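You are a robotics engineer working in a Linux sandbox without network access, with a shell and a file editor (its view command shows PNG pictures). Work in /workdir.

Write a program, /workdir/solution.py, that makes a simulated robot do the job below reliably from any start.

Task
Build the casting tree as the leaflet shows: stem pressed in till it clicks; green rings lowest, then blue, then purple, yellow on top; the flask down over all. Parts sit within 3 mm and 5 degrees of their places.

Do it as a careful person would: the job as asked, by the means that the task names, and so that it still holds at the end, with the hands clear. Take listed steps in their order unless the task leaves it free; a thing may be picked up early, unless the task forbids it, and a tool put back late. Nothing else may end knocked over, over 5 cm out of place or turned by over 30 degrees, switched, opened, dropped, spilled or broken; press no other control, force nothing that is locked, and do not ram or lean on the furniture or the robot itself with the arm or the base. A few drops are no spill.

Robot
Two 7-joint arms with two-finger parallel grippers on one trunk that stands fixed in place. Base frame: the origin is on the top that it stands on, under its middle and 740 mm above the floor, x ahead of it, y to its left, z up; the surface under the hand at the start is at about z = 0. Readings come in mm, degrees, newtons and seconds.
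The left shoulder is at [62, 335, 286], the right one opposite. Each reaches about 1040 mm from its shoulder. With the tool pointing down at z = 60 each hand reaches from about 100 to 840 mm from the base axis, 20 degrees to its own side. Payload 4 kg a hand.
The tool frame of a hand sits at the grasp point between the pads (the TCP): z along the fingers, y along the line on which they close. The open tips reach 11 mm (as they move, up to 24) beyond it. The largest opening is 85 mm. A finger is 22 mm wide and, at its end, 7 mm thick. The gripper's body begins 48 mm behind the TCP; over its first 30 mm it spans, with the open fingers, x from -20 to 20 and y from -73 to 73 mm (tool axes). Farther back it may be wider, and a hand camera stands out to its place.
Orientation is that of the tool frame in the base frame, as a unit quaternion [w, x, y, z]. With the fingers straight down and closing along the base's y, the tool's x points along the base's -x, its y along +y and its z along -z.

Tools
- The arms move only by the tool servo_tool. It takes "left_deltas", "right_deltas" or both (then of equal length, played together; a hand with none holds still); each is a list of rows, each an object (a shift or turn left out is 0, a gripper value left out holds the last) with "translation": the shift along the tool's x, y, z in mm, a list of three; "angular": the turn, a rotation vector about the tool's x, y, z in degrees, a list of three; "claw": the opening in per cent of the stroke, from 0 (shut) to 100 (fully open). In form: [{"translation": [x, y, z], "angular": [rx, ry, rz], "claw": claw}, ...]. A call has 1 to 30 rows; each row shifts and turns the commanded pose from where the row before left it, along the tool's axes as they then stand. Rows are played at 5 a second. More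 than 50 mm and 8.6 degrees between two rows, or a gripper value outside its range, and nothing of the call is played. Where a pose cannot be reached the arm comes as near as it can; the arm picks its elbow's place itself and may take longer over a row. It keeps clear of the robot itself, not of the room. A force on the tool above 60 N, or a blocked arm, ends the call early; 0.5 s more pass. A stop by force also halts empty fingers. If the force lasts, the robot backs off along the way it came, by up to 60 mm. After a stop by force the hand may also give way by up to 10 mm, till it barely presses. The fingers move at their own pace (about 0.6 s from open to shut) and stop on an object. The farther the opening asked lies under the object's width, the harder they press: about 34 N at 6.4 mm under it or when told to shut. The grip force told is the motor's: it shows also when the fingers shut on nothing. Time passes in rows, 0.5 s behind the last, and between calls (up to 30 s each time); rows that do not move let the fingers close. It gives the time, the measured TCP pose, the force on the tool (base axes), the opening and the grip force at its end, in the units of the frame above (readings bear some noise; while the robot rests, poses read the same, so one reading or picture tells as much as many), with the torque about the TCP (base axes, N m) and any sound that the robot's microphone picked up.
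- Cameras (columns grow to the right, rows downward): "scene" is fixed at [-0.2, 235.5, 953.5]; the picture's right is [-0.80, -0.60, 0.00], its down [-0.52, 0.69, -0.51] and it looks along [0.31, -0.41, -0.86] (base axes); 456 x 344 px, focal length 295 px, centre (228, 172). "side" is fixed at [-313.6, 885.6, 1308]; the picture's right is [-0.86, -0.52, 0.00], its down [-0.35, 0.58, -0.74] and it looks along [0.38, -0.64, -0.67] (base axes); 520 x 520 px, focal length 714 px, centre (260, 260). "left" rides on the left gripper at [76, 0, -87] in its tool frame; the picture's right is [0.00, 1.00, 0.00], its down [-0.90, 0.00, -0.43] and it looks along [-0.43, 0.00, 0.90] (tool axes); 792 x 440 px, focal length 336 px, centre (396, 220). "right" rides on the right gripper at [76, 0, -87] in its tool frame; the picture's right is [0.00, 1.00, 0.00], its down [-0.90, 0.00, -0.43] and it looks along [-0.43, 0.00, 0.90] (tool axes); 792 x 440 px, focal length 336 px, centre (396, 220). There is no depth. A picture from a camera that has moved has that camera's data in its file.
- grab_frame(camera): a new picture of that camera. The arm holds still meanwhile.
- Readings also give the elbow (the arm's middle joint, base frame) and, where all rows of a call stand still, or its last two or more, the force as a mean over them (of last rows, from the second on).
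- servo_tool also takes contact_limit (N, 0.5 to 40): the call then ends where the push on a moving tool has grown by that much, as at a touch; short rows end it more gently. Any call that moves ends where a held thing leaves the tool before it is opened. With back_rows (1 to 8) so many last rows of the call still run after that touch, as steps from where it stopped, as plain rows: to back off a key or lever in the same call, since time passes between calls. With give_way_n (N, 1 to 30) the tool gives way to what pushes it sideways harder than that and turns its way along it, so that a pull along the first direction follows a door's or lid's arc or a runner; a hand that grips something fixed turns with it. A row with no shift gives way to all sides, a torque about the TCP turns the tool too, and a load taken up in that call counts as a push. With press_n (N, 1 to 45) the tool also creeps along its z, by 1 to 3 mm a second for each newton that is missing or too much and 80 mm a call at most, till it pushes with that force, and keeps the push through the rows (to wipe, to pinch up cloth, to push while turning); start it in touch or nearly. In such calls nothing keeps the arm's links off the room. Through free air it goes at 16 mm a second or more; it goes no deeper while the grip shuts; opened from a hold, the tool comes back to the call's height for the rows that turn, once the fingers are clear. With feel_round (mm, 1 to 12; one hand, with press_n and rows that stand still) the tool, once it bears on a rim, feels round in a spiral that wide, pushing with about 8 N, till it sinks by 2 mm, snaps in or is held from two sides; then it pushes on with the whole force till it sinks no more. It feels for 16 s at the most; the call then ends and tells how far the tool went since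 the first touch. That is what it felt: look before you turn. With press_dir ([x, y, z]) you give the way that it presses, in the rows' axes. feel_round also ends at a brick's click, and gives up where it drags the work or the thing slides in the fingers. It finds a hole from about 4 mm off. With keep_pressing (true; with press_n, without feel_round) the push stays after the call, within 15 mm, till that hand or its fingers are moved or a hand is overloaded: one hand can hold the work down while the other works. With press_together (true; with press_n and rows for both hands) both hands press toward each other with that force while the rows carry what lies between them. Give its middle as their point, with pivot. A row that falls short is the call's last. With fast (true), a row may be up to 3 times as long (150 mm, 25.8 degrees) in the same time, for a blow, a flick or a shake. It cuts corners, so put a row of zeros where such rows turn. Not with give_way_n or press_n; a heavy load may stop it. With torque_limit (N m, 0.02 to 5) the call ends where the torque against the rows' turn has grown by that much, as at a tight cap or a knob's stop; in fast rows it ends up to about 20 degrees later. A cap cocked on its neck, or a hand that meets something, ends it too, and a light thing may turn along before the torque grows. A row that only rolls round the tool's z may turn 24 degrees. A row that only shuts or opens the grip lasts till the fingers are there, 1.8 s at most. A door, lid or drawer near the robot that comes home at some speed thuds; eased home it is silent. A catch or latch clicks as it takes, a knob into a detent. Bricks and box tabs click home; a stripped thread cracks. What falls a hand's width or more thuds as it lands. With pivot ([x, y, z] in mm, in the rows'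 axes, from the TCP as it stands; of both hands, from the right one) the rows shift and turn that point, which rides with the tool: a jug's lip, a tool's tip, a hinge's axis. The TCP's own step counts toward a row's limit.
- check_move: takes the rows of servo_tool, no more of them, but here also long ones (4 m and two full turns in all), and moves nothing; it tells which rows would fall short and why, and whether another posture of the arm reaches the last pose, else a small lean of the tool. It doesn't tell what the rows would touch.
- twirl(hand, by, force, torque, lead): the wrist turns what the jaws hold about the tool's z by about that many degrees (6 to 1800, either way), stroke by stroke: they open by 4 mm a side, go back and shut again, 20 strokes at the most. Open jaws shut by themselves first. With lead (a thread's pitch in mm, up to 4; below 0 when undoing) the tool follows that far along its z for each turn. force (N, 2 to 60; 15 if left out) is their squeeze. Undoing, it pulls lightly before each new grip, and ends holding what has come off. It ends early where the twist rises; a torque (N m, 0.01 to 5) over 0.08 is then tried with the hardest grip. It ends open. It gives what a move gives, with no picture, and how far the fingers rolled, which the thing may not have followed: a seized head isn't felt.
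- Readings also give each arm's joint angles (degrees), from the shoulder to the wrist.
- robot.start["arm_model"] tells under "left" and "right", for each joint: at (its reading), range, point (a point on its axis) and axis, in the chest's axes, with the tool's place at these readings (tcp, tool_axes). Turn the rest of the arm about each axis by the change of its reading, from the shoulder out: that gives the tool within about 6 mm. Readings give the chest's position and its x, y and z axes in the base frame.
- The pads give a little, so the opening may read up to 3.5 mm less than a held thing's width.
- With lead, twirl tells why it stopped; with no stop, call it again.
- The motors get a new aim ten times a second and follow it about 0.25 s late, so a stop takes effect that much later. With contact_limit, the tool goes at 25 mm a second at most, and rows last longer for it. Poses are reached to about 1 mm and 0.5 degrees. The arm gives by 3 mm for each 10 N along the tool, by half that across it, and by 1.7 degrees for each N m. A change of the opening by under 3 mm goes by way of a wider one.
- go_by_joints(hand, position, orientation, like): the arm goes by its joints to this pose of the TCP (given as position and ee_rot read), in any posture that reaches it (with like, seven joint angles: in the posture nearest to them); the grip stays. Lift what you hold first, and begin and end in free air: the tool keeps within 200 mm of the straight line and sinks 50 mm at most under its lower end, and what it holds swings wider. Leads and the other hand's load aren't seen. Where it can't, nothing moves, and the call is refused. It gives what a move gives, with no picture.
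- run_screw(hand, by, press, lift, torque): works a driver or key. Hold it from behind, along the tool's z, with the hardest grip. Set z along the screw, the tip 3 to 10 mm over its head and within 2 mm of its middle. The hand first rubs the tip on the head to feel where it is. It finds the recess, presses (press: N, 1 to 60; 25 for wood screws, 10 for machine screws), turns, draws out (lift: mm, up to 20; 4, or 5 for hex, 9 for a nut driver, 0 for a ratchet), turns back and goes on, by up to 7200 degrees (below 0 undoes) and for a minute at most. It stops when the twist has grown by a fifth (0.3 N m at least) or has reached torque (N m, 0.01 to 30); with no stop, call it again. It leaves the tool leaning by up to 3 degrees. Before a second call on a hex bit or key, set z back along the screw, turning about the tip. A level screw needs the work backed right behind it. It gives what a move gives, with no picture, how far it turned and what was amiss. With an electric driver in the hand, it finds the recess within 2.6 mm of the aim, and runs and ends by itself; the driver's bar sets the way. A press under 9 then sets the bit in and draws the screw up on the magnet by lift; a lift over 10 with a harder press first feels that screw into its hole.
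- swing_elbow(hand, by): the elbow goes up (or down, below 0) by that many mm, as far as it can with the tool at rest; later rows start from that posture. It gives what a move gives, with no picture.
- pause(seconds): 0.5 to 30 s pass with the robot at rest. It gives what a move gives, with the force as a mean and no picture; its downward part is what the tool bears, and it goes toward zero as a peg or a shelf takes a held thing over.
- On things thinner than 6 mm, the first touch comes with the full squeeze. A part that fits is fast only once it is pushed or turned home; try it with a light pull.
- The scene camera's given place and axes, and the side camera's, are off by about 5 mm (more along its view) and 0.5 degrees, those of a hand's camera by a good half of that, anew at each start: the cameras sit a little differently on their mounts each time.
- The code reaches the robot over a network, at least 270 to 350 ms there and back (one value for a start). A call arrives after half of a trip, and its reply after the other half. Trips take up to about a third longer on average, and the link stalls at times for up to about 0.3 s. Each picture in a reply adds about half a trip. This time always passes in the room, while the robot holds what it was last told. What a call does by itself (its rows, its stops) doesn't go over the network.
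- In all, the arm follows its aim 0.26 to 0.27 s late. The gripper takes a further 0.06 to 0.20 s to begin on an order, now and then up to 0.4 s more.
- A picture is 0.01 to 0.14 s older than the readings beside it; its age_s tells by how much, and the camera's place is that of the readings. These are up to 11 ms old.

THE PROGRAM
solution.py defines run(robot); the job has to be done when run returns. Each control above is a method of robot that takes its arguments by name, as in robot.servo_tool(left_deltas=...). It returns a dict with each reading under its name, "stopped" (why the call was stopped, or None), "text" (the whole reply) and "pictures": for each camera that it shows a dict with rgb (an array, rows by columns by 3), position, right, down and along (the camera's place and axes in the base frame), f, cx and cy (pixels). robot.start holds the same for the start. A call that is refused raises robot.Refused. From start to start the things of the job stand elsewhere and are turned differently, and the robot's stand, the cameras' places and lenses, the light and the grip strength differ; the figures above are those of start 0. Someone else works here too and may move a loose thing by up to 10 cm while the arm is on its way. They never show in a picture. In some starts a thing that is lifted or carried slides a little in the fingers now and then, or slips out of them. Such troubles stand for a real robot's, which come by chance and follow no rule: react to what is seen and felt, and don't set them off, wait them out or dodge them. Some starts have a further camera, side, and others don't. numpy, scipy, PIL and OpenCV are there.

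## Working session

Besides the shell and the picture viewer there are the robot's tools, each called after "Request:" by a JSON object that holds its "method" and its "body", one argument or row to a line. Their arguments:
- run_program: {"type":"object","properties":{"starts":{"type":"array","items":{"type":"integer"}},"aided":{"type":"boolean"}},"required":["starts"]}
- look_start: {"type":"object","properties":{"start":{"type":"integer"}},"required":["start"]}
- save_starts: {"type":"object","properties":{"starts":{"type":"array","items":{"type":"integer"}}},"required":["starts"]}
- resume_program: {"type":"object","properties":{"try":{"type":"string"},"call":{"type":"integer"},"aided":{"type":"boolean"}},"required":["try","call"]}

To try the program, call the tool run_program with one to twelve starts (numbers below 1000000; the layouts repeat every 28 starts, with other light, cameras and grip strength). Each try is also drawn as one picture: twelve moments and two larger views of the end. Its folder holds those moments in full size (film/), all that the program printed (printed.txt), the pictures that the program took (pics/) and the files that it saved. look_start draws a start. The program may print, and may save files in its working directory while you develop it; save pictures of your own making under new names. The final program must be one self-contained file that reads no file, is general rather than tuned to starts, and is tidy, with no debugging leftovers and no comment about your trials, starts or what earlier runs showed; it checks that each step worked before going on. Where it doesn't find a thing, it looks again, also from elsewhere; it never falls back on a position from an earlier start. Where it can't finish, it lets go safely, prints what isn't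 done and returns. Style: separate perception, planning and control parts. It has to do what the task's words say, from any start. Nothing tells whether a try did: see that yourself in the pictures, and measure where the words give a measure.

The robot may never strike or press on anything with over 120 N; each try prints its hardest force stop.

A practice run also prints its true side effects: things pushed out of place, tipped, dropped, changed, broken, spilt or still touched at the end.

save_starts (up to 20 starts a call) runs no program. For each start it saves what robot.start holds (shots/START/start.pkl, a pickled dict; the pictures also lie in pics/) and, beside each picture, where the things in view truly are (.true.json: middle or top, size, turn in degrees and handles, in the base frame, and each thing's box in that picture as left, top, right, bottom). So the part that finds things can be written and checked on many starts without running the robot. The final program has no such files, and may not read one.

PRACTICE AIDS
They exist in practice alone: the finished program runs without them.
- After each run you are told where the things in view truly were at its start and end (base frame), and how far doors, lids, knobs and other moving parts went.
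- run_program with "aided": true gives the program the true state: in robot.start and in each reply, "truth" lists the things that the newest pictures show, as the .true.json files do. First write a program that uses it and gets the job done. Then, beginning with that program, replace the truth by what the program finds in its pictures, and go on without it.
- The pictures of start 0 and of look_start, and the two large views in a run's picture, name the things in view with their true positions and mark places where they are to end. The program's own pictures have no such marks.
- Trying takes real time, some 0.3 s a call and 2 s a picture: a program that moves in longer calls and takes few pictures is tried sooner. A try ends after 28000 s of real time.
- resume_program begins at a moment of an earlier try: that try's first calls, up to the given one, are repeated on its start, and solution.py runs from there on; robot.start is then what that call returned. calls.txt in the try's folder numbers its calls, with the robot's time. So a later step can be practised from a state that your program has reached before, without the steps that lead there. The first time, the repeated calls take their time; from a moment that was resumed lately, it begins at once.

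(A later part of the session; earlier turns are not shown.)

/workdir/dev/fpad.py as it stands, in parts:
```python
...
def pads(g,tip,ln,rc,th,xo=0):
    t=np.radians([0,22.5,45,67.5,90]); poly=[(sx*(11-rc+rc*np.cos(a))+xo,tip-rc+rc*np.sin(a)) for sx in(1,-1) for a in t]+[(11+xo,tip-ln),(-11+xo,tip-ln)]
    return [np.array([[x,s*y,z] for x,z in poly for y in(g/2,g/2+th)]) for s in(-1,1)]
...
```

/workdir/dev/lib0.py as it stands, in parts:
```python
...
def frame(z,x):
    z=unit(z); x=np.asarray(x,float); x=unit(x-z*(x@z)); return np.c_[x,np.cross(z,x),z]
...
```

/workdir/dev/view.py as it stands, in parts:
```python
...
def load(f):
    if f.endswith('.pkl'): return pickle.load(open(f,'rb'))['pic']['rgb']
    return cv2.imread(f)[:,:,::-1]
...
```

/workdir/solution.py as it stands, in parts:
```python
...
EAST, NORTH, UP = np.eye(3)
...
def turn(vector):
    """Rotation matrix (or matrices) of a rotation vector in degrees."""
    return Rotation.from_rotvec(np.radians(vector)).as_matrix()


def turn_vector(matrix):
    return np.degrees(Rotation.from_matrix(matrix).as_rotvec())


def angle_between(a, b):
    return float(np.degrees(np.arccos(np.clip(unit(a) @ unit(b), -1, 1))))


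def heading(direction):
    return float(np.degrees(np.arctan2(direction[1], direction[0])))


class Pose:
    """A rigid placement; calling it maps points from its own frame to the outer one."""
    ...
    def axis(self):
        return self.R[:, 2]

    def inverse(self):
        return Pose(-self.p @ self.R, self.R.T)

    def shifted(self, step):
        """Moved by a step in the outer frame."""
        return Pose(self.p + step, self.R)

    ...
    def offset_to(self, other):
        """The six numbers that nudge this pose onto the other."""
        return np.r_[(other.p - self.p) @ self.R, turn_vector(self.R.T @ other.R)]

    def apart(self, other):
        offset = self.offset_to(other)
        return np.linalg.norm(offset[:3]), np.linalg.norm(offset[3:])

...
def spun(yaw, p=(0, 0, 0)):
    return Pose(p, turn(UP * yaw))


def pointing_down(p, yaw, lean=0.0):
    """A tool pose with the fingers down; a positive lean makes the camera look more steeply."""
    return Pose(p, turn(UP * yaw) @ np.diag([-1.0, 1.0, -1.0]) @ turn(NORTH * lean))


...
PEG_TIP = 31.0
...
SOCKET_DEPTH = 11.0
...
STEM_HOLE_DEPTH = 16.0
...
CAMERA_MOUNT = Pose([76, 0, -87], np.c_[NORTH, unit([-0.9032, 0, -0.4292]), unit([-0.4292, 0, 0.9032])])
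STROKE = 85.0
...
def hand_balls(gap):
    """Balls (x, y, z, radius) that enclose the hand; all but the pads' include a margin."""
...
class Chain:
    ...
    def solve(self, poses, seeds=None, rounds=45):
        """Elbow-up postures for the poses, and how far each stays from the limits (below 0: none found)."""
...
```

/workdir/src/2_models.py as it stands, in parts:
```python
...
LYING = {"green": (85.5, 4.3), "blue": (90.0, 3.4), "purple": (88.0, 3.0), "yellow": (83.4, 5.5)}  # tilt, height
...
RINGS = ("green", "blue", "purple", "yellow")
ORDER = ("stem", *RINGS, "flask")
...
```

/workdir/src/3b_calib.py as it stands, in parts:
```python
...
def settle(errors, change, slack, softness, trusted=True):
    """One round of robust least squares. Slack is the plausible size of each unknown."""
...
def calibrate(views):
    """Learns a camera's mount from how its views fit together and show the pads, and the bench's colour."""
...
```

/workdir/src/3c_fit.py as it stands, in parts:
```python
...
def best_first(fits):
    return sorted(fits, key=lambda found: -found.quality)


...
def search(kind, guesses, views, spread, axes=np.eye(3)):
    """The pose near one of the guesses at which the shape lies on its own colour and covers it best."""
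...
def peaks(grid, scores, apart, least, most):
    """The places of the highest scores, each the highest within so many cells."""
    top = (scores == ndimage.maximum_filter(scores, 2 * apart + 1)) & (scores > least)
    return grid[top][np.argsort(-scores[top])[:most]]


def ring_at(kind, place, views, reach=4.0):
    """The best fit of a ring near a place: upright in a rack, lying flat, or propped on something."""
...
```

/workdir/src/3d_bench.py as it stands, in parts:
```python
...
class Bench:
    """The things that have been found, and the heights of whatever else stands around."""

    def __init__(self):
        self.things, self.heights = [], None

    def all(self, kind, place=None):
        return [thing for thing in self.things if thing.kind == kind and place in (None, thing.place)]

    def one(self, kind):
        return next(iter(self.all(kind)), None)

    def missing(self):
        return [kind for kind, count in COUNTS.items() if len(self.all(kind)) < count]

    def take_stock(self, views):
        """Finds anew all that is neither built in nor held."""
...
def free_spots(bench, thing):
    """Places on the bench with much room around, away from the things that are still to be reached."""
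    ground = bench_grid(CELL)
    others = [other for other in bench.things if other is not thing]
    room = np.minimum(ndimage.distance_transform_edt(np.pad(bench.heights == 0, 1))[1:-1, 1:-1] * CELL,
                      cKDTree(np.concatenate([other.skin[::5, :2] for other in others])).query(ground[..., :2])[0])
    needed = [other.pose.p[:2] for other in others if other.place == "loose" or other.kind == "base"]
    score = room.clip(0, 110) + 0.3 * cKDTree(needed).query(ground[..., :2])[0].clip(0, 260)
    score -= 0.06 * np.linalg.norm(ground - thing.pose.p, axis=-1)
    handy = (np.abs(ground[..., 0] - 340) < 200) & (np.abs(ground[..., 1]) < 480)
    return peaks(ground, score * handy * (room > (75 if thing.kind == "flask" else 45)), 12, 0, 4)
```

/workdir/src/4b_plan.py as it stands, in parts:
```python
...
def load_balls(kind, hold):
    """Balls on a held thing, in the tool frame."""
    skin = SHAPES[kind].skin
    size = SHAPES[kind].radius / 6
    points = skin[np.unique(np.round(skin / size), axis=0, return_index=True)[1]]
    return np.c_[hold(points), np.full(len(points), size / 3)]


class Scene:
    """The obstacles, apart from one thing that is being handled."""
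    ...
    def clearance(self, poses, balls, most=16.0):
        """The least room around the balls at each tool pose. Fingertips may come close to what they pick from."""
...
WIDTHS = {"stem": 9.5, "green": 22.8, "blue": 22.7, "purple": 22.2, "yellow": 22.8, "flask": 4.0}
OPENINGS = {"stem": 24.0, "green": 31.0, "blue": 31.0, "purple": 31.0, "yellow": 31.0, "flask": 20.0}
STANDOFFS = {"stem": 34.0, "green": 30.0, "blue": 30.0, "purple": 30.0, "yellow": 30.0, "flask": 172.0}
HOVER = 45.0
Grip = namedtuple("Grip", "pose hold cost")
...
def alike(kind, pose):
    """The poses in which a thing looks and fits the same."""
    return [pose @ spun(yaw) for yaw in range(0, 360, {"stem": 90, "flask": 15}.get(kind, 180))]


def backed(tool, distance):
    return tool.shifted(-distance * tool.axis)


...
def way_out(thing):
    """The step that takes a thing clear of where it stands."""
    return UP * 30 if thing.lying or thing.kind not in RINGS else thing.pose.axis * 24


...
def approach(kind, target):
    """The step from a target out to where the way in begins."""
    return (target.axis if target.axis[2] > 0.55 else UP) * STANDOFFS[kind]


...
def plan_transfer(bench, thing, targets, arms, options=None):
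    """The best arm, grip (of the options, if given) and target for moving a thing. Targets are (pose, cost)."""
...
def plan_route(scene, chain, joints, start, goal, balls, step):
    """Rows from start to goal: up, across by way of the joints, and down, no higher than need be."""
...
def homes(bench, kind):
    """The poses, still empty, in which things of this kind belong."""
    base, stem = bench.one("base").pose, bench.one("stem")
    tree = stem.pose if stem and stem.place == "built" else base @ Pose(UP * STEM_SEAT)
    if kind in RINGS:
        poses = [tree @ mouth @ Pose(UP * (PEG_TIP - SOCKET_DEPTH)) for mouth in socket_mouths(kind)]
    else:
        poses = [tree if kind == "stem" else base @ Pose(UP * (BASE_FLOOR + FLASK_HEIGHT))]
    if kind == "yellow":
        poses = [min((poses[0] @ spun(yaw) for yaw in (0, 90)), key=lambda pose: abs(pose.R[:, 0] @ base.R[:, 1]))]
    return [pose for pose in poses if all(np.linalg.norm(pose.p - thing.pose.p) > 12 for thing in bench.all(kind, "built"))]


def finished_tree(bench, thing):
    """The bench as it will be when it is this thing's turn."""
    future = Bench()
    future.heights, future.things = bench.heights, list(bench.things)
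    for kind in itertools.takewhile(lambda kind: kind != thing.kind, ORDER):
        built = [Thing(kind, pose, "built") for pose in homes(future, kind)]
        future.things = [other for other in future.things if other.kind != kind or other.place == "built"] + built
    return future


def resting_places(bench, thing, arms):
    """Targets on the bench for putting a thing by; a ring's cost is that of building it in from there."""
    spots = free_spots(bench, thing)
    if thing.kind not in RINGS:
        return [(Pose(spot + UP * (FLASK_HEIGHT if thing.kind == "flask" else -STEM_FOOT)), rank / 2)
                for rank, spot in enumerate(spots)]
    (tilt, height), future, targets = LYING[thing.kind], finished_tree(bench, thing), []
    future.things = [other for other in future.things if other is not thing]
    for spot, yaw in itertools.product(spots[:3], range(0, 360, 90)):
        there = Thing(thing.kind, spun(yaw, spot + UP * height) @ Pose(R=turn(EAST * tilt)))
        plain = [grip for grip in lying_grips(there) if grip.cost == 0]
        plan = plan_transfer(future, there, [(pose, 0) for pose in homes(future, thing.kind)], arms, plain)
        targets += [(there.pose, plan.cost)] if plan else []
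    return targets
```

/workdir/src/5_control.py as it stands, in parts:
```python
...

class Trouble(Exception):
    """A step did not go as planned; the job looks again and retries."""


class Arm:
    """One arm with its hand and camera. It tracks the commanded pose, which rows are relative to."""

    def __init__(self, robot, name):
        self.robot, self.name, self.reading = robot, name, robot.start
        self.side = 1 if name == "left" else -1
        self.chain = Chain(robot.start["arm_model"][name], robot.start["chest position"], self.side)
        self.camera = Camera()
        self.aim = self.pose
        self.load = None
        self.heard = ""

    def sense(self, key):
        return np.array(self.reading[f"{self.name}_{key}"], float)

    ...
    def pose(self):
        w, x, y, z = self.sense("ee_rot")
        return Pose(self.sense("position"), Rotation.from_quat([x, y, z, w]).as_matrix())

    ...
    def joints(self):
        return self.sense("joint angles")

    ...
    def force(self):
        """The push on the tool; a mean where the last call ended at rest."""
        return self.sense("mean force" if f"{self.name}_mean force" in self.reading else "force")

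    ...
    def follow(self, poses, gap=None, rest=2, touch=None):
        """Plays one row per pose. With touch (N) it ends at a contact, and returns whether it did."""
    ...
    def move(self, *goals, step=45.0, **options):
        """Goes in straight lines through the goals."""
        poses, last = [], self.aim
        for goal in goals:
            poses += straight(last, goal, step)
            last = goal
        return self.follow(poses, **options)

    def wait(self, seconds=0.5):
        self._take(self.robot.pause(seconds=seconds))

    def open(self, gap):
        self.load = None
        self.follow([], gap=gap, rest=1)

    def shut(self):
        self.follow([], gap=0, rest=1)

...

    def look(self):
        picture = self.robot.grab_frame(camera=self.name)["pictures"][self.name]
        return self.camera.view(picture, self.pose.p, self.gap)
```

```bash
cd /workdir; python3 - <<'E'
p='src/4b_plan.py'; s=open(p).read()
a=s.index("def finished_tree"); b=s.index("def resting_places")
ft=s[a:b]; s=s[:a]+s[b:]
open('dev/t9.py','a').write('\n'+ft)
s=s.replace('''    (tilt, height), future, targets = LYING[thing.kind], finished_tree(bench, thing), []
    future.things = [other for other in future.things if other is not thing]
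''','''    (tilt, height), targets = LYING[thing.kind], []
''')
s=s.replace("spot + UP * height) @","spot + UP * (height + 3)) @")
s=s.replace("plan = plan_transfer(future, there, [(pose, 0) for pose in homes(future, thing.kind)], arms, plain)","plan = plan_transfer(bench.without(thing), there, homes(bench, thing.kind), arms, plain)")
s=s.replace('''    """The poses, still empty, in which things of this kind belong."""''','''    """The targets, still empty, where things of this kind belong."""''')
s=s.replace('''    return [pose for pose in poses if all(np.linalg.norm(pose.p - thing.pose.p) > 12 for thing in bench.all(kind, "built"))]''',
'''    taken = [thing.pose.p for thing in bench.all(kind, "built")]
    return [(pose, 0.0) for pose in poses if all(np.linalg.norm(pose.p - other) > 12 for other in taken)]''')
open(p,'w').write(s)
p='src/3d_bench.py'; s=open(p).read()
s=s.replace('''    def __init__(self):
        self.things, self.heights = [], None
''','''    def __init__(self, things=(), heights=None):
        self.things, self.heights = list(things), heights

    def without(self, thing):
        return Bench([other for other in self.things if other is not thing], self.heights)
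''')
s=s.replace('''    score -= 0.06 * np.linalg.norm(ground - thing.pose.p, axis=-1)
    handy = (np.abs(ground[..., 0] - 340) < 200) & (np.abs(ground[..., 1]) < 480)
    return peaks(ground, score * handy * (room > (75 if thing.kind == "flask" else 45)), 12, 0, 4)
''','''    way = np.linalg.norm((ground - thing.pose.p)[..., :2], axis=-1)
    handy = np.all(np.abs(ground[..., :2] - [340, -140]) < [200, 345], -1) & ((way > 110) | (thing.place == "held"))
    return peaks(ground, (score - 0.06 * way) * handy * (room > (75 if thing.kind == "flask" else 45)), 12, 0, 4)
''')
s+='''GOOD = 0.45


def locate(thing, views):
    """The fit of a loose thing in close views, if it is still about where it was."""
    loose = thing.lying or thing.pose.axis[2] < 0.98
    slack = np.array([3, 3, 1, 3, 3, 8] if loose else [3, 3, 0.5, 1, 1, 8 * (thing.kind != "flask")])
    found = fit(thing.kind, thing.pose, views, slack, reaches=(6, 4, 2, 1.5, 1.5))
    if found.quality < 0.65 and thing.kind in RINGS:
        found = best_first([found, ring_at(thing.kind, thing.pose.p, views, 5)])[0]
    good = found.quality > (0.3 if thing.kind == "flask" else GOOD)
    return found if good and np.linalg.norm(found.pose.p - thing.pose.p) < 9 else None


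def locate_held(kind, hold, view):
    """The fit of a held thing, as its pose in the tool frame. It may have slid or swung between the pads."""
    expected, axes = view.tool @ hold, view.tool.R
    if kind == "flask":
        best = fit(kind, expected, [view], np.array([4, 1, 3, 1.5, 3, 0]), axes, reaches=(14, 8, 4, 2, 1.5, 1.5))
    else:
        slack = np.array([1.5, 0.3, 1.5, 3, 5, 3] if kind in RINGS else [1.5, 0.3, 1.5, 1, 3, 5])
        best = fit(kind, expected, [view], slack, axes, reaches=(6, 4, 2, 1.5, 1.5))
        for wider in (2.5, 5):
            if best.quality < 0.65:
                spread = slack * [wider, 1, wider, 2, wider, 2]
                start = search(kind, [expected], [view], spread, axes)
                other = fit(kind, expected, [view], spread, axes, start)
                best = other if other.quality > best.quality + 0.05 else best
    return best._replace(pose=view.tool.inverse() @ best.pose)


def seated(home, kind):
    """How a ring rests in its socket: those on the side sag outward in the play that they have."""
    outward = 0 if kind == "yellow" else np.sign(home.R[2, 1])
    return home @ Pose(-UP * PEG_TIP, turn(EAST * 5 * outward)) @ Pose(UP * (PEG_TIP + 0.3))


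def judge_ring(kind, home, views):
    """The fit of a ring that was put into its socket, and whether it sits right."""
    expected = seated(home, kind)
    found = fit(kind, expected, views, np.array([1, 1, 1, 3, 3, 5]), expected.R, reaches=(5, 3, 1.5, 1.5))
    if found.quality < 0.55:
        spread = np.array([3, 3, 4, 6, 6, 25])
        other = fit(kind, search(kind, [expected], views, spread, expected.R), views, spread, expected.R)
        found = other if other.quality > found.quality + 0.1 else found
    offset = min((expected.offset_to(found.pose @ spun(yaw)) for yaw in (0, 180)), key=lambda o: abs(o[5]))
    return found, abs(offset[2]) < 2.2 and np.linalg.norm(offset[:2]) < 4.5 and abs(offset[5]) < 4


'''
open(p,'w').write(s)
p='src/5_control.py'; s=open(p).read()
s=s.replace('''        self.load = None
        self.heard = ""
''','''        self.load = self.hold = None
        self.busy = True
        self.heard = ""
''')
s=s.replace('''    def open(self, gap):
        self.load = None
''','''    def settle(self):
        """Waits until the tool is at rest."""
        for _ in range(8):
            before = self.pose
            self.wait()
            distance, angle = before.apart(self.pose)
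            if distance < 0.25 and angle < 0.12:
                break

    def open(self, gap):
        self.load = self.hold = None
''')
s=s.replace('''    def look(self):
''','''    def look(self):
        self.settle()
''')
s=s.replace('''class Trouble(Exception):
    """A step did not go as planned; the job looks again and retries."""
''','''class Trouble(Exception):
    """A step did not go as planned; the job looks again and retries."""


class Stuck(Exception):
    """The job cannot be finished."""
''')
open(p,'w').write(s)
E
cat > src/6_job.py <<'E'
# ======================================================================================
# The job
# ======================================================================================

# Where the right hand looks from (x, y, z, yaw, lean); the left one mirrors it about the bench's middle.
LOOKOUTS = [(400, -400, 335, 85, 0), (470, -330, 335, 130, 0), (540, -250, 345, 180, 14),
            (330, -170, 335, 180, -4), (400, -130, 335, 230, 10), (340, -330, 335, 262, 0)]
MOST_TROUBLES = 14


class Builder:
    def __init__(self, robot):
        self.robot = robot
        self.arms = [Arm(robot, "right"), Arm(robot, "left")]
        self.bench = Bench()
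        self.surveys = 0

    # Getting about

    def go(self, arm, goal, gap=None, high=False):
        """Takes the tool to a pose in free air, once the other arm is out of the way."""
        for other in self.arms:
            if other is not arm and other.busy:
                self.park(other)
        arm.busy = True
        self.travel(arm, goal, gap, high)

    def travel(self, arm, goal, gap, high):
        balls, step = hand_balls(max(gap or 0, arm.gap)), 45
        if arm.load:
            balls = np.r_[balls, load_balls(arm.load.kind, arm.hold)]
            step = 20 if arm.load.kind == "flask" else 35
        scene = None if high else Scene(self.bench)
        rows = plan_route(scene, arm.chain, arm.joints, arm.aim, goal, balls, step)
        if rows is None:
            raise Trouble(f"there is no clear way for the {arm.name} hand")
        arm.follow(rows, gap=gap, rest=3)
        distance, angle = arm.pose.apart(goal)
        if distance > 8 or angle > 3:
            arm.settle()
            distance, angle = arm.pose.apart(goal)
        if distance > 8 or angle > 3:
            arm.aim = arm.pose
            raise Trouble(f"the {arm.name} hand fell short of its goal")

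    def park(self, arm):
        self.travel(arm, pointing_down([330, arm.side * 560 - 50, 380], -arm.side * 90), None, True)
        arm.busy = False

    # Looking

    def survey(self):
        """Looks over the whole bench with both hands, and again from elsewhere while something is missing."""
        views = []
        for shift, swing in ((0, 0), (45, 25), (-45, -25)):
            for arm in sorted(self.arms, key=lambda arm: not arm.busy):
                own = []
                for x, y, z, yaw, lean in LOOKOUTS:
                    place = [x - abs(shift), y + shift if arm.side < 0 else -130 - y - shift, z]
                    self.go(arm, pointing_down(place, -arm.side * (yaw + swing), lean), STROKE, high=True)
                    own.append(arm.look())
                if not self.surveys:
                    calibrate(own)
                views += own
            self.surveys += 1
            self.bench.take_stock(views)
            if not self.bench.missing():
                return

    def measure_hold(self, arm):
        """Takes a picture and learns from it how the load sits in the hand."""
        view = arm.look()
        if abs(arm.gap - WIDTHS[arm.load.kind]) > 0.8 * WIDTHS[arm.load.kind]:
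            raise Trouble(f"the {arm.load.kind} part is not in the hand")
        found = locate_held(arm.load.kind, arm.hold, view)
        if found.quality > 0.3:
            arm.hold = found.pose
        return view, found.quality > 0.3

    # Picking up

    def choose(self, kind):
        """The thing to take next and the plan for it; that may be to put something by first."""
        bench, things = self.bench, self.bench.all(kind, "loose")
        if not things:
            raise Trouble(f"no {kind} part was found")
        plans = [(thing, plan_transfer(bench, thing, homes(bench, kind), self.arms), True) for thing in things]
        if not any(plan for _, plan, _ in plans):
            flask, aside = bench.one("flask"), list(things)
            if flask and any(plan_transfer(bench.without(flask), thing, homes(bench, kind), self.arms) for thing in things):
                aside = [flask]
            plans = [(thing, plan_transfer(bench, thing, resting_places(bench, thing, self.arms), self.arms), False)
                     for thing in aside]
        if not any(plan for _, plan, _ in plans):
            raise Trouble(f"no hand can get at a {kind} part")
        return min((entry for entry in plans if entry[1]), key=lambda entry: entry[1].cost)

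    def pick(self, thing, plan):
        """Looks at the thing from close by and takes it. Returns False if it needs a new plan."""
        arm, hold, kind = plan.arm, plan.grip.hold, thing.kind
        thing.pose = plan.grip.pose
        planned = thing.pose @ hold.inverse()
        self.go(arm, backed(planned, HOVER), OPENINGS[kind])
        found = locate(thing, [arm.look()])
        if found is None:
            raise Trouble(f"the {kind} part is not where it was")
        thing.pose = min(alike(kind, found.pose), key=lambda pose: pose.apart(thing.pose)[1])
        tool = thing.pose @ hold.inverse()
        distance, angle = tool.apart(planned)
        if distance > 3 or angle > (2.5 if thing.lying else 6):
            return False
        arm.move(backed(tool, 28), rest=1)
        if thing.lying:
            self.feel_for_support(arm, tool, thing)
        elif arm.move(tool, step=4, touch=4):
            raise Trouble(f"the hand touched something on its way to the {kind} part")
        hold = arm.pose.inverse() @ thing.pose
        arm.shut()
        if abs(arm.gap - WIDTHS[kind]) > 3.5:
            raise Trouble(f"the fingers missed the {kind} part")
        step = way_out(thing)
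        arm.load, arm.hold, thing.place = thing, hold, "held"
        arm.move(arm.aim.shifted(step), step=5, rest=1)
        return True

    @staticmethod
    def feel_for_support(arm, tool, thing):
        """Brings the open fingers down around a lying thing until they are just off what it lies on."""
        if arm.move(tool.shifted(UP * 3), step=4, touch=3, rest=1):
            raise Trouble(f"the hand touched something on its way to the {thing.kind} part")
        if arm.move(tool, step=0.7, touch=2):
            arm.move(arm.aim.shifted(UP * 1.5))

    # Putting in place

    def deliver(self, arm, building):
        thing = arm.load
        self.measure_hold(arm)
        options, plan = [Grip(None, arm.hold, 0)], None
        if building:
            plan = plan_transfer(self.bench, thing, homes(self.bench, thing.kind), [arm], options)
        if plan is None:
            building = False
            plan = plan_transfer(self.bench, thing, resting_places(self.bench, thing, self.arms), [arm], options)
        if plan is None:
            raise Trouble(f"there is no place for the {thing.kind} part as it is held")
        self.go(arm, (plan.target @ arm.hold.inverse()).shifted(approach(thing.kind, plan.target)))
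        if not building:
            self.put_by(arm, plan.target)
        elif thing.kind == "flask":
            self.lower_flask(arm, plan.target)
        elif thing.kind == "stem":
            self.press_stem(arm, plan.target)
        else:
            self.insert_ring(arm, plan.target)

    def let_go(self, arm, pose, place):
        thing = arm.load
        arm.open(OPENINGS[thing.kind])
        thing.pose, thing.place = pose, place
        arm.move(backed(arm.aim, 20), step=4, rest=0)
        arm.move(backed(arm.aim, HOVER - 20), step=12, rest=1)

    def put_by(self, arm, target):
        thing = arm.load
        self.measure_hold(arm)
        tool = target @ arm.hold.inverse()
        arm.move(tool.shifted(UP * 12), step=15)
        arm.move(tool.shifted(-UP * 6), step=1.5, touch=6 if thing.kind == "flask" else 2)
        self.let_go(arm, arm.pose @ arm.hold, "loose")
        if thing.kind in RINGS:
            found = ring_at(thing.kind, thing.pose.p, [arm.look()])
            thing.pose = found.pose

    def line_up(self, arm, target, distance, landmark):
        """Holds the load before its target. Returns the target as this hand's camera sees it from there."""
        for _ in range(4):
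            before = arm.hold
            arm.move((target @ before.inverse()).shifted(target.axis * distance), step=8)
            view, seen = self.measure_hold(arm)
            if seen and before.apart(arm.hold)[0] < 2 and before.apart(arm.hold)[1] < 3:
                found = fit(landmark.kind, landmark.pose, [view], np.array([1, 1, 0.3, 0.1, 0.1, 0.5]))
                return target.shifted((found.pose.p - landmark.pose.p) * (found.quality > 0.4))
        raise Trouble(f"the {arm.load.kind} part cannot be made out in the hand")

    @staticmethod
    def push_in(arm, target, start, force):
        """Pushes the load along the target's axis until it meets this force. Returns how much is left to go."""
        tool = target @ arm.hold.inverse()
        arm.move(tool.shifted(target.axis * start), step=5, rest=3)
        arm.move(tool.shifted(-target.axis * 2.5), step=1.3, touch=force)
        return float(((arm.pose @ arm.hold).p - target.p) @ target.axis)

    def press_stem(self, arm, home):
        stem = arm.load
        for _ in range(4):
            target = self.line_up(arm, home, STANDOFFS["stem"], self.bench.one("base"))
            arm.heard = ""
            left = self.push_in(arm, target, STEM_HOLE_DEPTH + 4, 6)
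            if left < 6 and "snap" not in arm.heard:
                left = self.push_in(arm, target, left, 18)
            if "snap" in arm.heard:
                self.let_go(arm, home, "built")
                return self.measure_tree(arm, stem)
            arm.move(arm.aim.shifted(home.axis * (STANDOFFS["stem"] - left)), step=4)
        raise Trouble("the stem does not click in")

    def measure_tree(self, arm, stem):
        found = fit("stem", stem.pose, self.views_of_tree(arm, 3), np.array([1.5, 1.5, 1.5, 1, 1, 2]))
        if found.quality < GOOD or abs(found.pose.p[2] - stem.pose.p[2]) > 3:
            stem.place = "loose"
            raise Trouble("the stem does not sit in the base")
        stem.pose = found.pose

    def views_of_tree(self, arm, count):
        """Pictures of the tree from several sides."""
        base, scene, views = self.bench.one("base").pose, Scene(self.bench), []
        for yaw in np.linspace(0, 360, count, endpoint=False):
            poses = []
            for lean, swing in itertools.product((-15, -5, 5), (0, 20, -20, 40, -40)):
                tool = pointing_down(np.zeros(3), yaw + swing, lean)
                camera = tool @ CAMERA_MOUNT
                poses.append(tool.shifted(base(UP * 115) - 200 * camera.axis - camera.p))
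            usable = (arm.chain.solve(poses)[1] > 8) & (scene.clearance(poses, hand_balls(60)) > 12)
            if usable.any():
                self.go(arm, poses[usable.argmax()], 60)
                views.append(arm.look())
        return views

    def insert_ring(self, arm, home):
        ring = arm.load
        for aside in ((0, 0), (0, 0), (0, 1.3), (0, -1.3), (1.3, 0), (-1.3, 0)):
            target = self.line_up(arm, home, STANDOFFS[ring.kind] - 4, self.bench.one("stem")) @ Pose([*aside, 0])
            left = self.push_in(arm, target, SOCKET_DEPTH + 3, 5)
            if left < 2:
                self.let_go(arm, seated(home, ring.kind), "built")
                return self.check_ring(ring, home, [arm.look()])
            arm.move(arm.aim.shifted(home.axis * (SOCKET_DEPTH + 6 - left)), step=4, rest=0)
        raise Trouble(f"the {ring.kind} ring does not go into its socket")

    def check_ring(self, ring, home, views):
        found, right = judge_ring(ring.kind, home, views)
        if found.quality < 0.25:
            ring.place = "loose"
            raise Trouble(f"the {ring.kind} ring is not in its socket")
        if not right:
            ring.pose, ring.place = found.pose, "loose"

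    def lower_flask(self, arm, home):
        flask = arm.load
        for _ in range(3):
            for height in (STANDOFFS["flask"] - 8, 125, 85, 45, 18):
                touched = arm.move((home @ arm.hold.inverse()).shifted(UP * height), step=4, touch=2.5)
                if touched:
                    break
                self.measure_hold(arm)
                arm.move((home @ arm.hold.inverse()).shifted(UP * height), step=2, rest=1)
            if not touched and self.push_in(arm, home, 16, 8) < 2.5:
                self.let_go(arm, home, "built")
                arm.move(arm.aim.shifted(UP * 25))
                found = locate(flask, [arm.look()])
                if found is None or np.linalg.norm(found.pose.p - home.p) > 3:
                    flask.place = "loose"
                    raise Trouble("the flask does not sit on the base")
                return
            arm.move(arm.aim.shifted(UP * 12), step=4)
            self.measure_hold(arm)
            arm.move((home @ arm.hold.inverse()).shifted(UP * STANDOFFS["flask"]), step=6)
        raise Trouble("the flask does not go down over the tree")

    # The whole

    def step(self, kind):
        arm = next((arm for arm in self.arms if arm.load), None)
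        if arm:
            return self.deliver(arm, False)
        for _ in range(4):
            thing, plan, building = self.choose(kind)
            if self.pick(thing, plan):
                return self.deliver(plan.arm, building)
        raise Trouble(f"the {kind} part cannot be made out")

    def recover(self):
        """Gets the hands clear, and looks over the bench again unless one of them still holds something."""
        for arm in self.arms:
            if arm.busy:
                arm.wait()
                arm.aim = arm.pose
                if arm.load and abs(arm.gap - WIDTHS[arm.load.kind]) < 0.8 * WIDTHS[arm.load.kind]:
                    arm.move(arm.aim.shifted(UP * 25), step=5)
                    return
                if arm.load:
                    arm.load.place = "loose"
                arm.open(max(arm.gap + 8, 20) if arm.gap < 30 else arm.gap)
                if arm.aim.p[2] < CEILING:
                    arm.move(backed(arm.aim, 30), step=6)
        self.survey()

    def build(self):
        troubles, action = 0, self.survey
        while True:
            try:
                if action:
                    action()
                    action = None
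                if not self.bench.one("base"):
                    raise Stuck("the base was not found")
                kind = next((kind for kind in ORDER if homes(self.bench, kind)), None)
                if kind is None:
                    return
                self.step(kind)
            except (Trouble, self.robot.Refused) as trouble:
                troubles, action = troubles + 1, self.recover
                print(f"Trying again: {trouble}")
                if troubles > MOST_TROUBLES:
                    raise Stuck(str(trouble))


def run(robot):
    builder = Builder(robot)
    try:
        builder.build()
        print("The casting tree is built.")
    except Stuck as reason:
        print(f"Not finished: {reason}")
    for arm in builder.arms:
        if arm.busy:
            builder.park(arm)
E
cat > src/log.py <<'E'


# ---- development logging (not part of the final program)
import pickle, time, traceback
np.set_printoptions(suppress=True, precision=2, linewidth=200)
_F = open("log.txt", "w"); _B = []; _N = [0]; _T0 = time.time()
def _log(*a):
    t = max(x.reading["time"] for x in _B[0].arms) if _B else 0
    print(f"[{t:6.1f} {time.time() - _T0:5.0f}]", *a, file=_F, flush=True)
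def _ps(p): return f"{p.p.round(1)} ax{p.axis.round(3)} yaw{heading(p.R[:, 0]):.1f}"
def _wrap(owner, name, after=None, before=None):
    d = globals() if owner is None else None
    raw = d[name] if d else owner.__dict__[name]; static = isinstance(raw, staticmethod); f = raw.__func__ if static else raw
    def g(*a, **k):
        if before: before(*a, **k)
        r = f(*a, **k)
        if after: after(r, *a, **k)
        return r
    if d: d[name] = g
    else: setattr(owner, name, staticmethod(g) if static else g)
_wrap(Builder, "__init__", lambda r, b, robot: _B.append(b))
_ids = {}
def _saved(v, cam, *a):
    _N[0] += 1; v.n = _N[0]
    pickle.dump(dict(rgb=v.rgb, f=v.focal, p=v.tool.p, R=v.tool.R, gap=v.gap, name=[x.name for x in _B[0].arms if x.camera is cam][0],
                     mount=(cam.mount.p, cam.mount.R), wood=cam.wood, truth=_ids.get('truth'),
                     things=[(t.kind, t.pose.p, t.pose.R, t.place) for t in _B[0].bench.things],
                     hold=[(x.load.kind, x.hold.p, x.hold.R) for x in _B[0].arms if x.load]), open(f"v{v.n:03d}.pkl", "wb"))
_wrap(Camera, "view", _saved)
_NAMES = {'signet ring pattern': 'green', 'plain band pattern': 'blue', 'claw ring pattern': 'purple', 'crest ring pattern': 'yellow', 'wax stem': 'stem', 'casting flask': 'flask'}
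def _true(kind, pose):
    up = {'stem': 51.5, 'flask': 76, 'blue': 9.9}.get(kind, 8.5); c = pose(-UP * up)
    T = [t for t in _ids.get('truth') or [] if _NAMES.get(t['name']) == kind]
    if not T: return ''
    t = min(T, key=lambda t: np.linalg.norm(t['centre'] - c))
    return f"TRUE d{(c - t['centre']).round(1)} yaw{t['yaw']:.0f} tilt{t['tilt']} (mine {angle_between(pose.axis, UP):.1f})"
def _stock(r, b, views):
    _log("STOCK missing", b.missing(), [(t.kind, t.pose.p.round().tolist()) for t in b.things if t.place == 'loose' or t.kind == 'base'])
    pickle.dump(([(t.kind, t.pose.p, t.pose.R, t.place) for t in b.things], b.heights), open(f"bench{_N[0]:03d}.pkl", "wb"))
_wrap(Bench, "take_stock", _stock)
_wrap(None, "calibrate", lambda r, v: _log("CAL", CAMERA_MOUNT.offset_to(v[0].camera.mount), v[0].camera.wood))
_wrap(Builder, "choose", lambda r, b, k: _log("CHOOSE", r[0].kind, r[0].pose.p.round(), r[1].arm.name, f"cost {r[1].cost:.1f}", "hold", _ps(r[1].grip.hold), "to", r[1].target.p.round(), r[2]))
_wrap(None, "locate", lambda r, t, v: _log(" locate", v[0].n, t.kind, r and (f"q{r.quality:.2f}", (r.pose.p - t.pose.p).round(1).tolist(), round(r.pose.apart(t.pose)[1], 1), _true(t.kind, r.pose))))
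_wrap(None, "locate_held", lambda r, k, h, v: _log(" held", v.n, f"q{r.quality:.2f} gap{v.gap}", "d", (r.pose.p - h.p).round(1), turn_vector(r.pose.R @ h.R.T).round(1), _true(k, v.tool @ r.pose)))
_wrap(None, "judge_ring", lambda r, k, h, v: _log(" judge", v[0].n, k, f"q{r[0].quality:.2f}", r[1], seated(h, k).offset_to(r[0].pose).round(1), _true(k, r[0].pose)))
_wrap(Builder, "line_up", lambda r, b, arm, t, *a: _log(" lineup", (r.p - t.p).round(2)))
_wrap(Builder, "push_in", lambda r, arm, t, *a: _log(" push left", round(r, 1), "off", t.offset_to(arm.pose @ arm.hold).round(1), "F", (arm.force @ t.R).round(1), arm.heard[-60:]))
_wrap(Builder, "measure_tree", lambda r, b, arm, s: _log(" tree", _ps(s.pose), _true('stem', s.pose)))
_wrap(Builder, "travel", lambda r, b, arm, g, gap, high: high or _log("  at", arm.name, g.p.round(), "q", arm.joints.round().astype(int), "elbow", arm.sense("elbow").round().astype(int)))
_wrap(Arm, "shut", lambda r, arm: _log(" shut", arm.gap, arm.force.round(1)))
_wrap(Arm, "_take", lambda r, arm, reply: (reply["stopped"] or reply.get("heard")) and _log("   reply", str(reply["stopped"])[:200], reply.get("heard"), arm.pose.p, arm.force))
_wrap(Trouble, "__init__", before=lambda e, m: _log("TROUBLE", m)) if "__init__" in Trouble.__dict__ else setattr(Trouble, "__init__", lambda e, m: (Exception.__init__(e, m), _log("TROUBLE", m))[0])
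_run = run
class _Spy:
    def __init__(s, r): s.r = r
    def __getattr__(s, k): return getattr(s.r, k)
    def grab_frame(s, **k):
        r = s.r.grab_frame(**k); _ids['truth'] = r.get('truth'); return r
def run(robot):
    pickle.dump({k: v for k, v in robot.start.items() if k != 'pictures'}, open("start.pkl", "wb"))
    try: _run(_Spy(robot))
    except Exception: _log(traceback.format_exc()); print(traceback.format_exc()[-600:])
    _log("END")
E
cat > mk.sh <<'E'
#!/bin/bash
cd /workdir; cat src/[0-9]*.py > solution.py; [ "$1" = final ] || cat src/log.py >> solution.py; python3 -m py_compile solution.py && wc -l solution.py
E
chmod +x mk.sh; ./mk.sh; python3 -m pyflakes solution.py 2>&1 | head
```

```text
1640 solution.py
python3.13: No module named pyflakes
```

Request:
{"method": "run_program", "body": {
  "starts": [0],
  "aided": true
}}

```text
start 0: the program ran to its end; ended at 723 s after 320 calls; force stops 0; side effects: ct band2 is still touched; picture: runs/014_start0/film.png
truly, at the start (base frame, mm): signet ring pattern middle [184.0, 71.0, 26.0], turned -97.0 degrees; signet ring pattern middle [174.0, 30.0, 26.0], turned -109.0 degrees; signet ring pattern middle [164.0, -11.0, 26.0], turned -101.0 degrees; signet ring pattern middle [154.0, -52.0, 26.0], turned -113.0 degrees; plain band pattern middle [229.0, 60.0, 25.0], turned -97.0 degrees; plain band pattern middle [219.0, 19.0, 25.0], turned -109.0 degrees; plain band pattern middle [209.0, -22.0, 25.0], turned -101.0 degrees; plain band pattern middle [199.0, -63.0, 25.0], turned -113.0 degrees; claw ring pattern middle [285.0, -270.0, 26.0], turned -80.0 degrees; claw ring pattern middle [287.0, -312.0, 26.0], turned -92.0 degrees; crest ring pattern middle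 [161.0, -209.0, 4.0], turned -85.0 degrees; casting flask middle [492.0, -448.0, 76.0], turned 159.0 degrees; wax stem middle [412.0, -265.0, 58.0], turned -146.0 degrees; green case middle [359.0, -655.0, 13.0], turned -87.0 degrees; casting tree leaflet middle [593.0, -40.0, 133.0], turned -98.0 degrees; blue case middle [279.0, -650.0, 13.0], turned -94.0 degrees
truly, at the end (base frame, mm): signet ring pattern middle [366.0, -168.0, 86.0], turned 44.0 degrees; signet ring pattern middle [332.0, -168.0, 86.0], turned -43.0 degrees; signet ring pattern middle [332.0, -132.0, 86.0], turned -137.0 degrees; signet ring pattern middle [366.0, -132.0, 86.0], turned 137.0 degrees; plain band pattern middle [349.0, -127.0, 113.0], turned -180.0 degrees; plain band pattern middle [380.0, -153.0, 458.0], turned -91.0 degrees; plain band pattern middle [209.0, -23.0, 25.0], turned -101.0 degrees; plain band pattern middle [326.0, -150.0, 112.0], turned -90.0 degrees; claw ring pattern middle [285.0, -270.0, 26.0], turned -80.0 degrees; claw ring pattern middle [287.0, -312.0, 26.0], turned -92.0 degrees; claw ring pattern middle [290.0, -354.0, 26.0], turned -84.0 degrees; claw ring pattern middle [292.0, -396.0, 26.0], turned -96.0 degrees; crest ring pattern middle [161.0, -209.0, 4.0], turned -85.0 degrees; casting flask middle [438.0, -373.0, 76.0], turned 164.0 degrees; wax stem middle [349.0, -150.0, 96.0], turned -90.0 degrees; frame base plate middle [344.0, 560.0, 29.0], turned -90.0 degrees
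truly, parts that move: mailer left lid wing turns from 90 (shut) to 0 (open) degrees: 0 at the start, 0 to 0 on the way, 0 at the end
Trying again: the blue ring does not go into its socket
Trying again: there is no place for the blue part as it is held
Trying again: there is no place for the blue part as it is held
Trying again: there is no place for the blue part as it is held
Trying again: there is no place for the blue part as it is held
Trying again: there is no place for the blue part as it is held
Trying again: there is no place for the blue part as it is held
Trying again: there is no place for the blue part as it is held
Trying again: there is no place for the blue part as it is held
Trying again: there is no place for the blue part as it is held
Trying again: there is no place for the blue part as it is held
Trying again: there is no place for the blue part as it is held
Trying again: there is no place for the blue part as it is held
Trying again: there is no place for the blue part as it is held
Trying again: there is no place for the blue part as it is held
Not finished: there is no place for the blue part as it is held
  try: _run(_Spy(robot))
         ~~~~^^^^^^^^^^^^^
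  File "solution.py", line 1577, in run
    builder.park(arm)
    ~~~~~~~~~~~~^^^^^
  File "solution.py", line 1296, in park
    self.travel(arm, pointing_down([330, arm.side * 560 - 50, 380], -arm.side * 90), None, True)
    ~~~~~~~~~~~^^^^^^^^^^^^^^^^^^^^^^^^^^^^^^^^^^^^^^^^^^^^^^^^^^^^^^^^^^^^^^^^^^^^^^^^^^^^^^^^^
  File "solution.py", line 1593, in g
    r = f(*a, **k)
  File "solution.py", line 1285, in travel
    raise Trouble(f"there is no clear way for the {arm.name} hand")
<run_path>.Trouble: there is no clear way for the right hand
```

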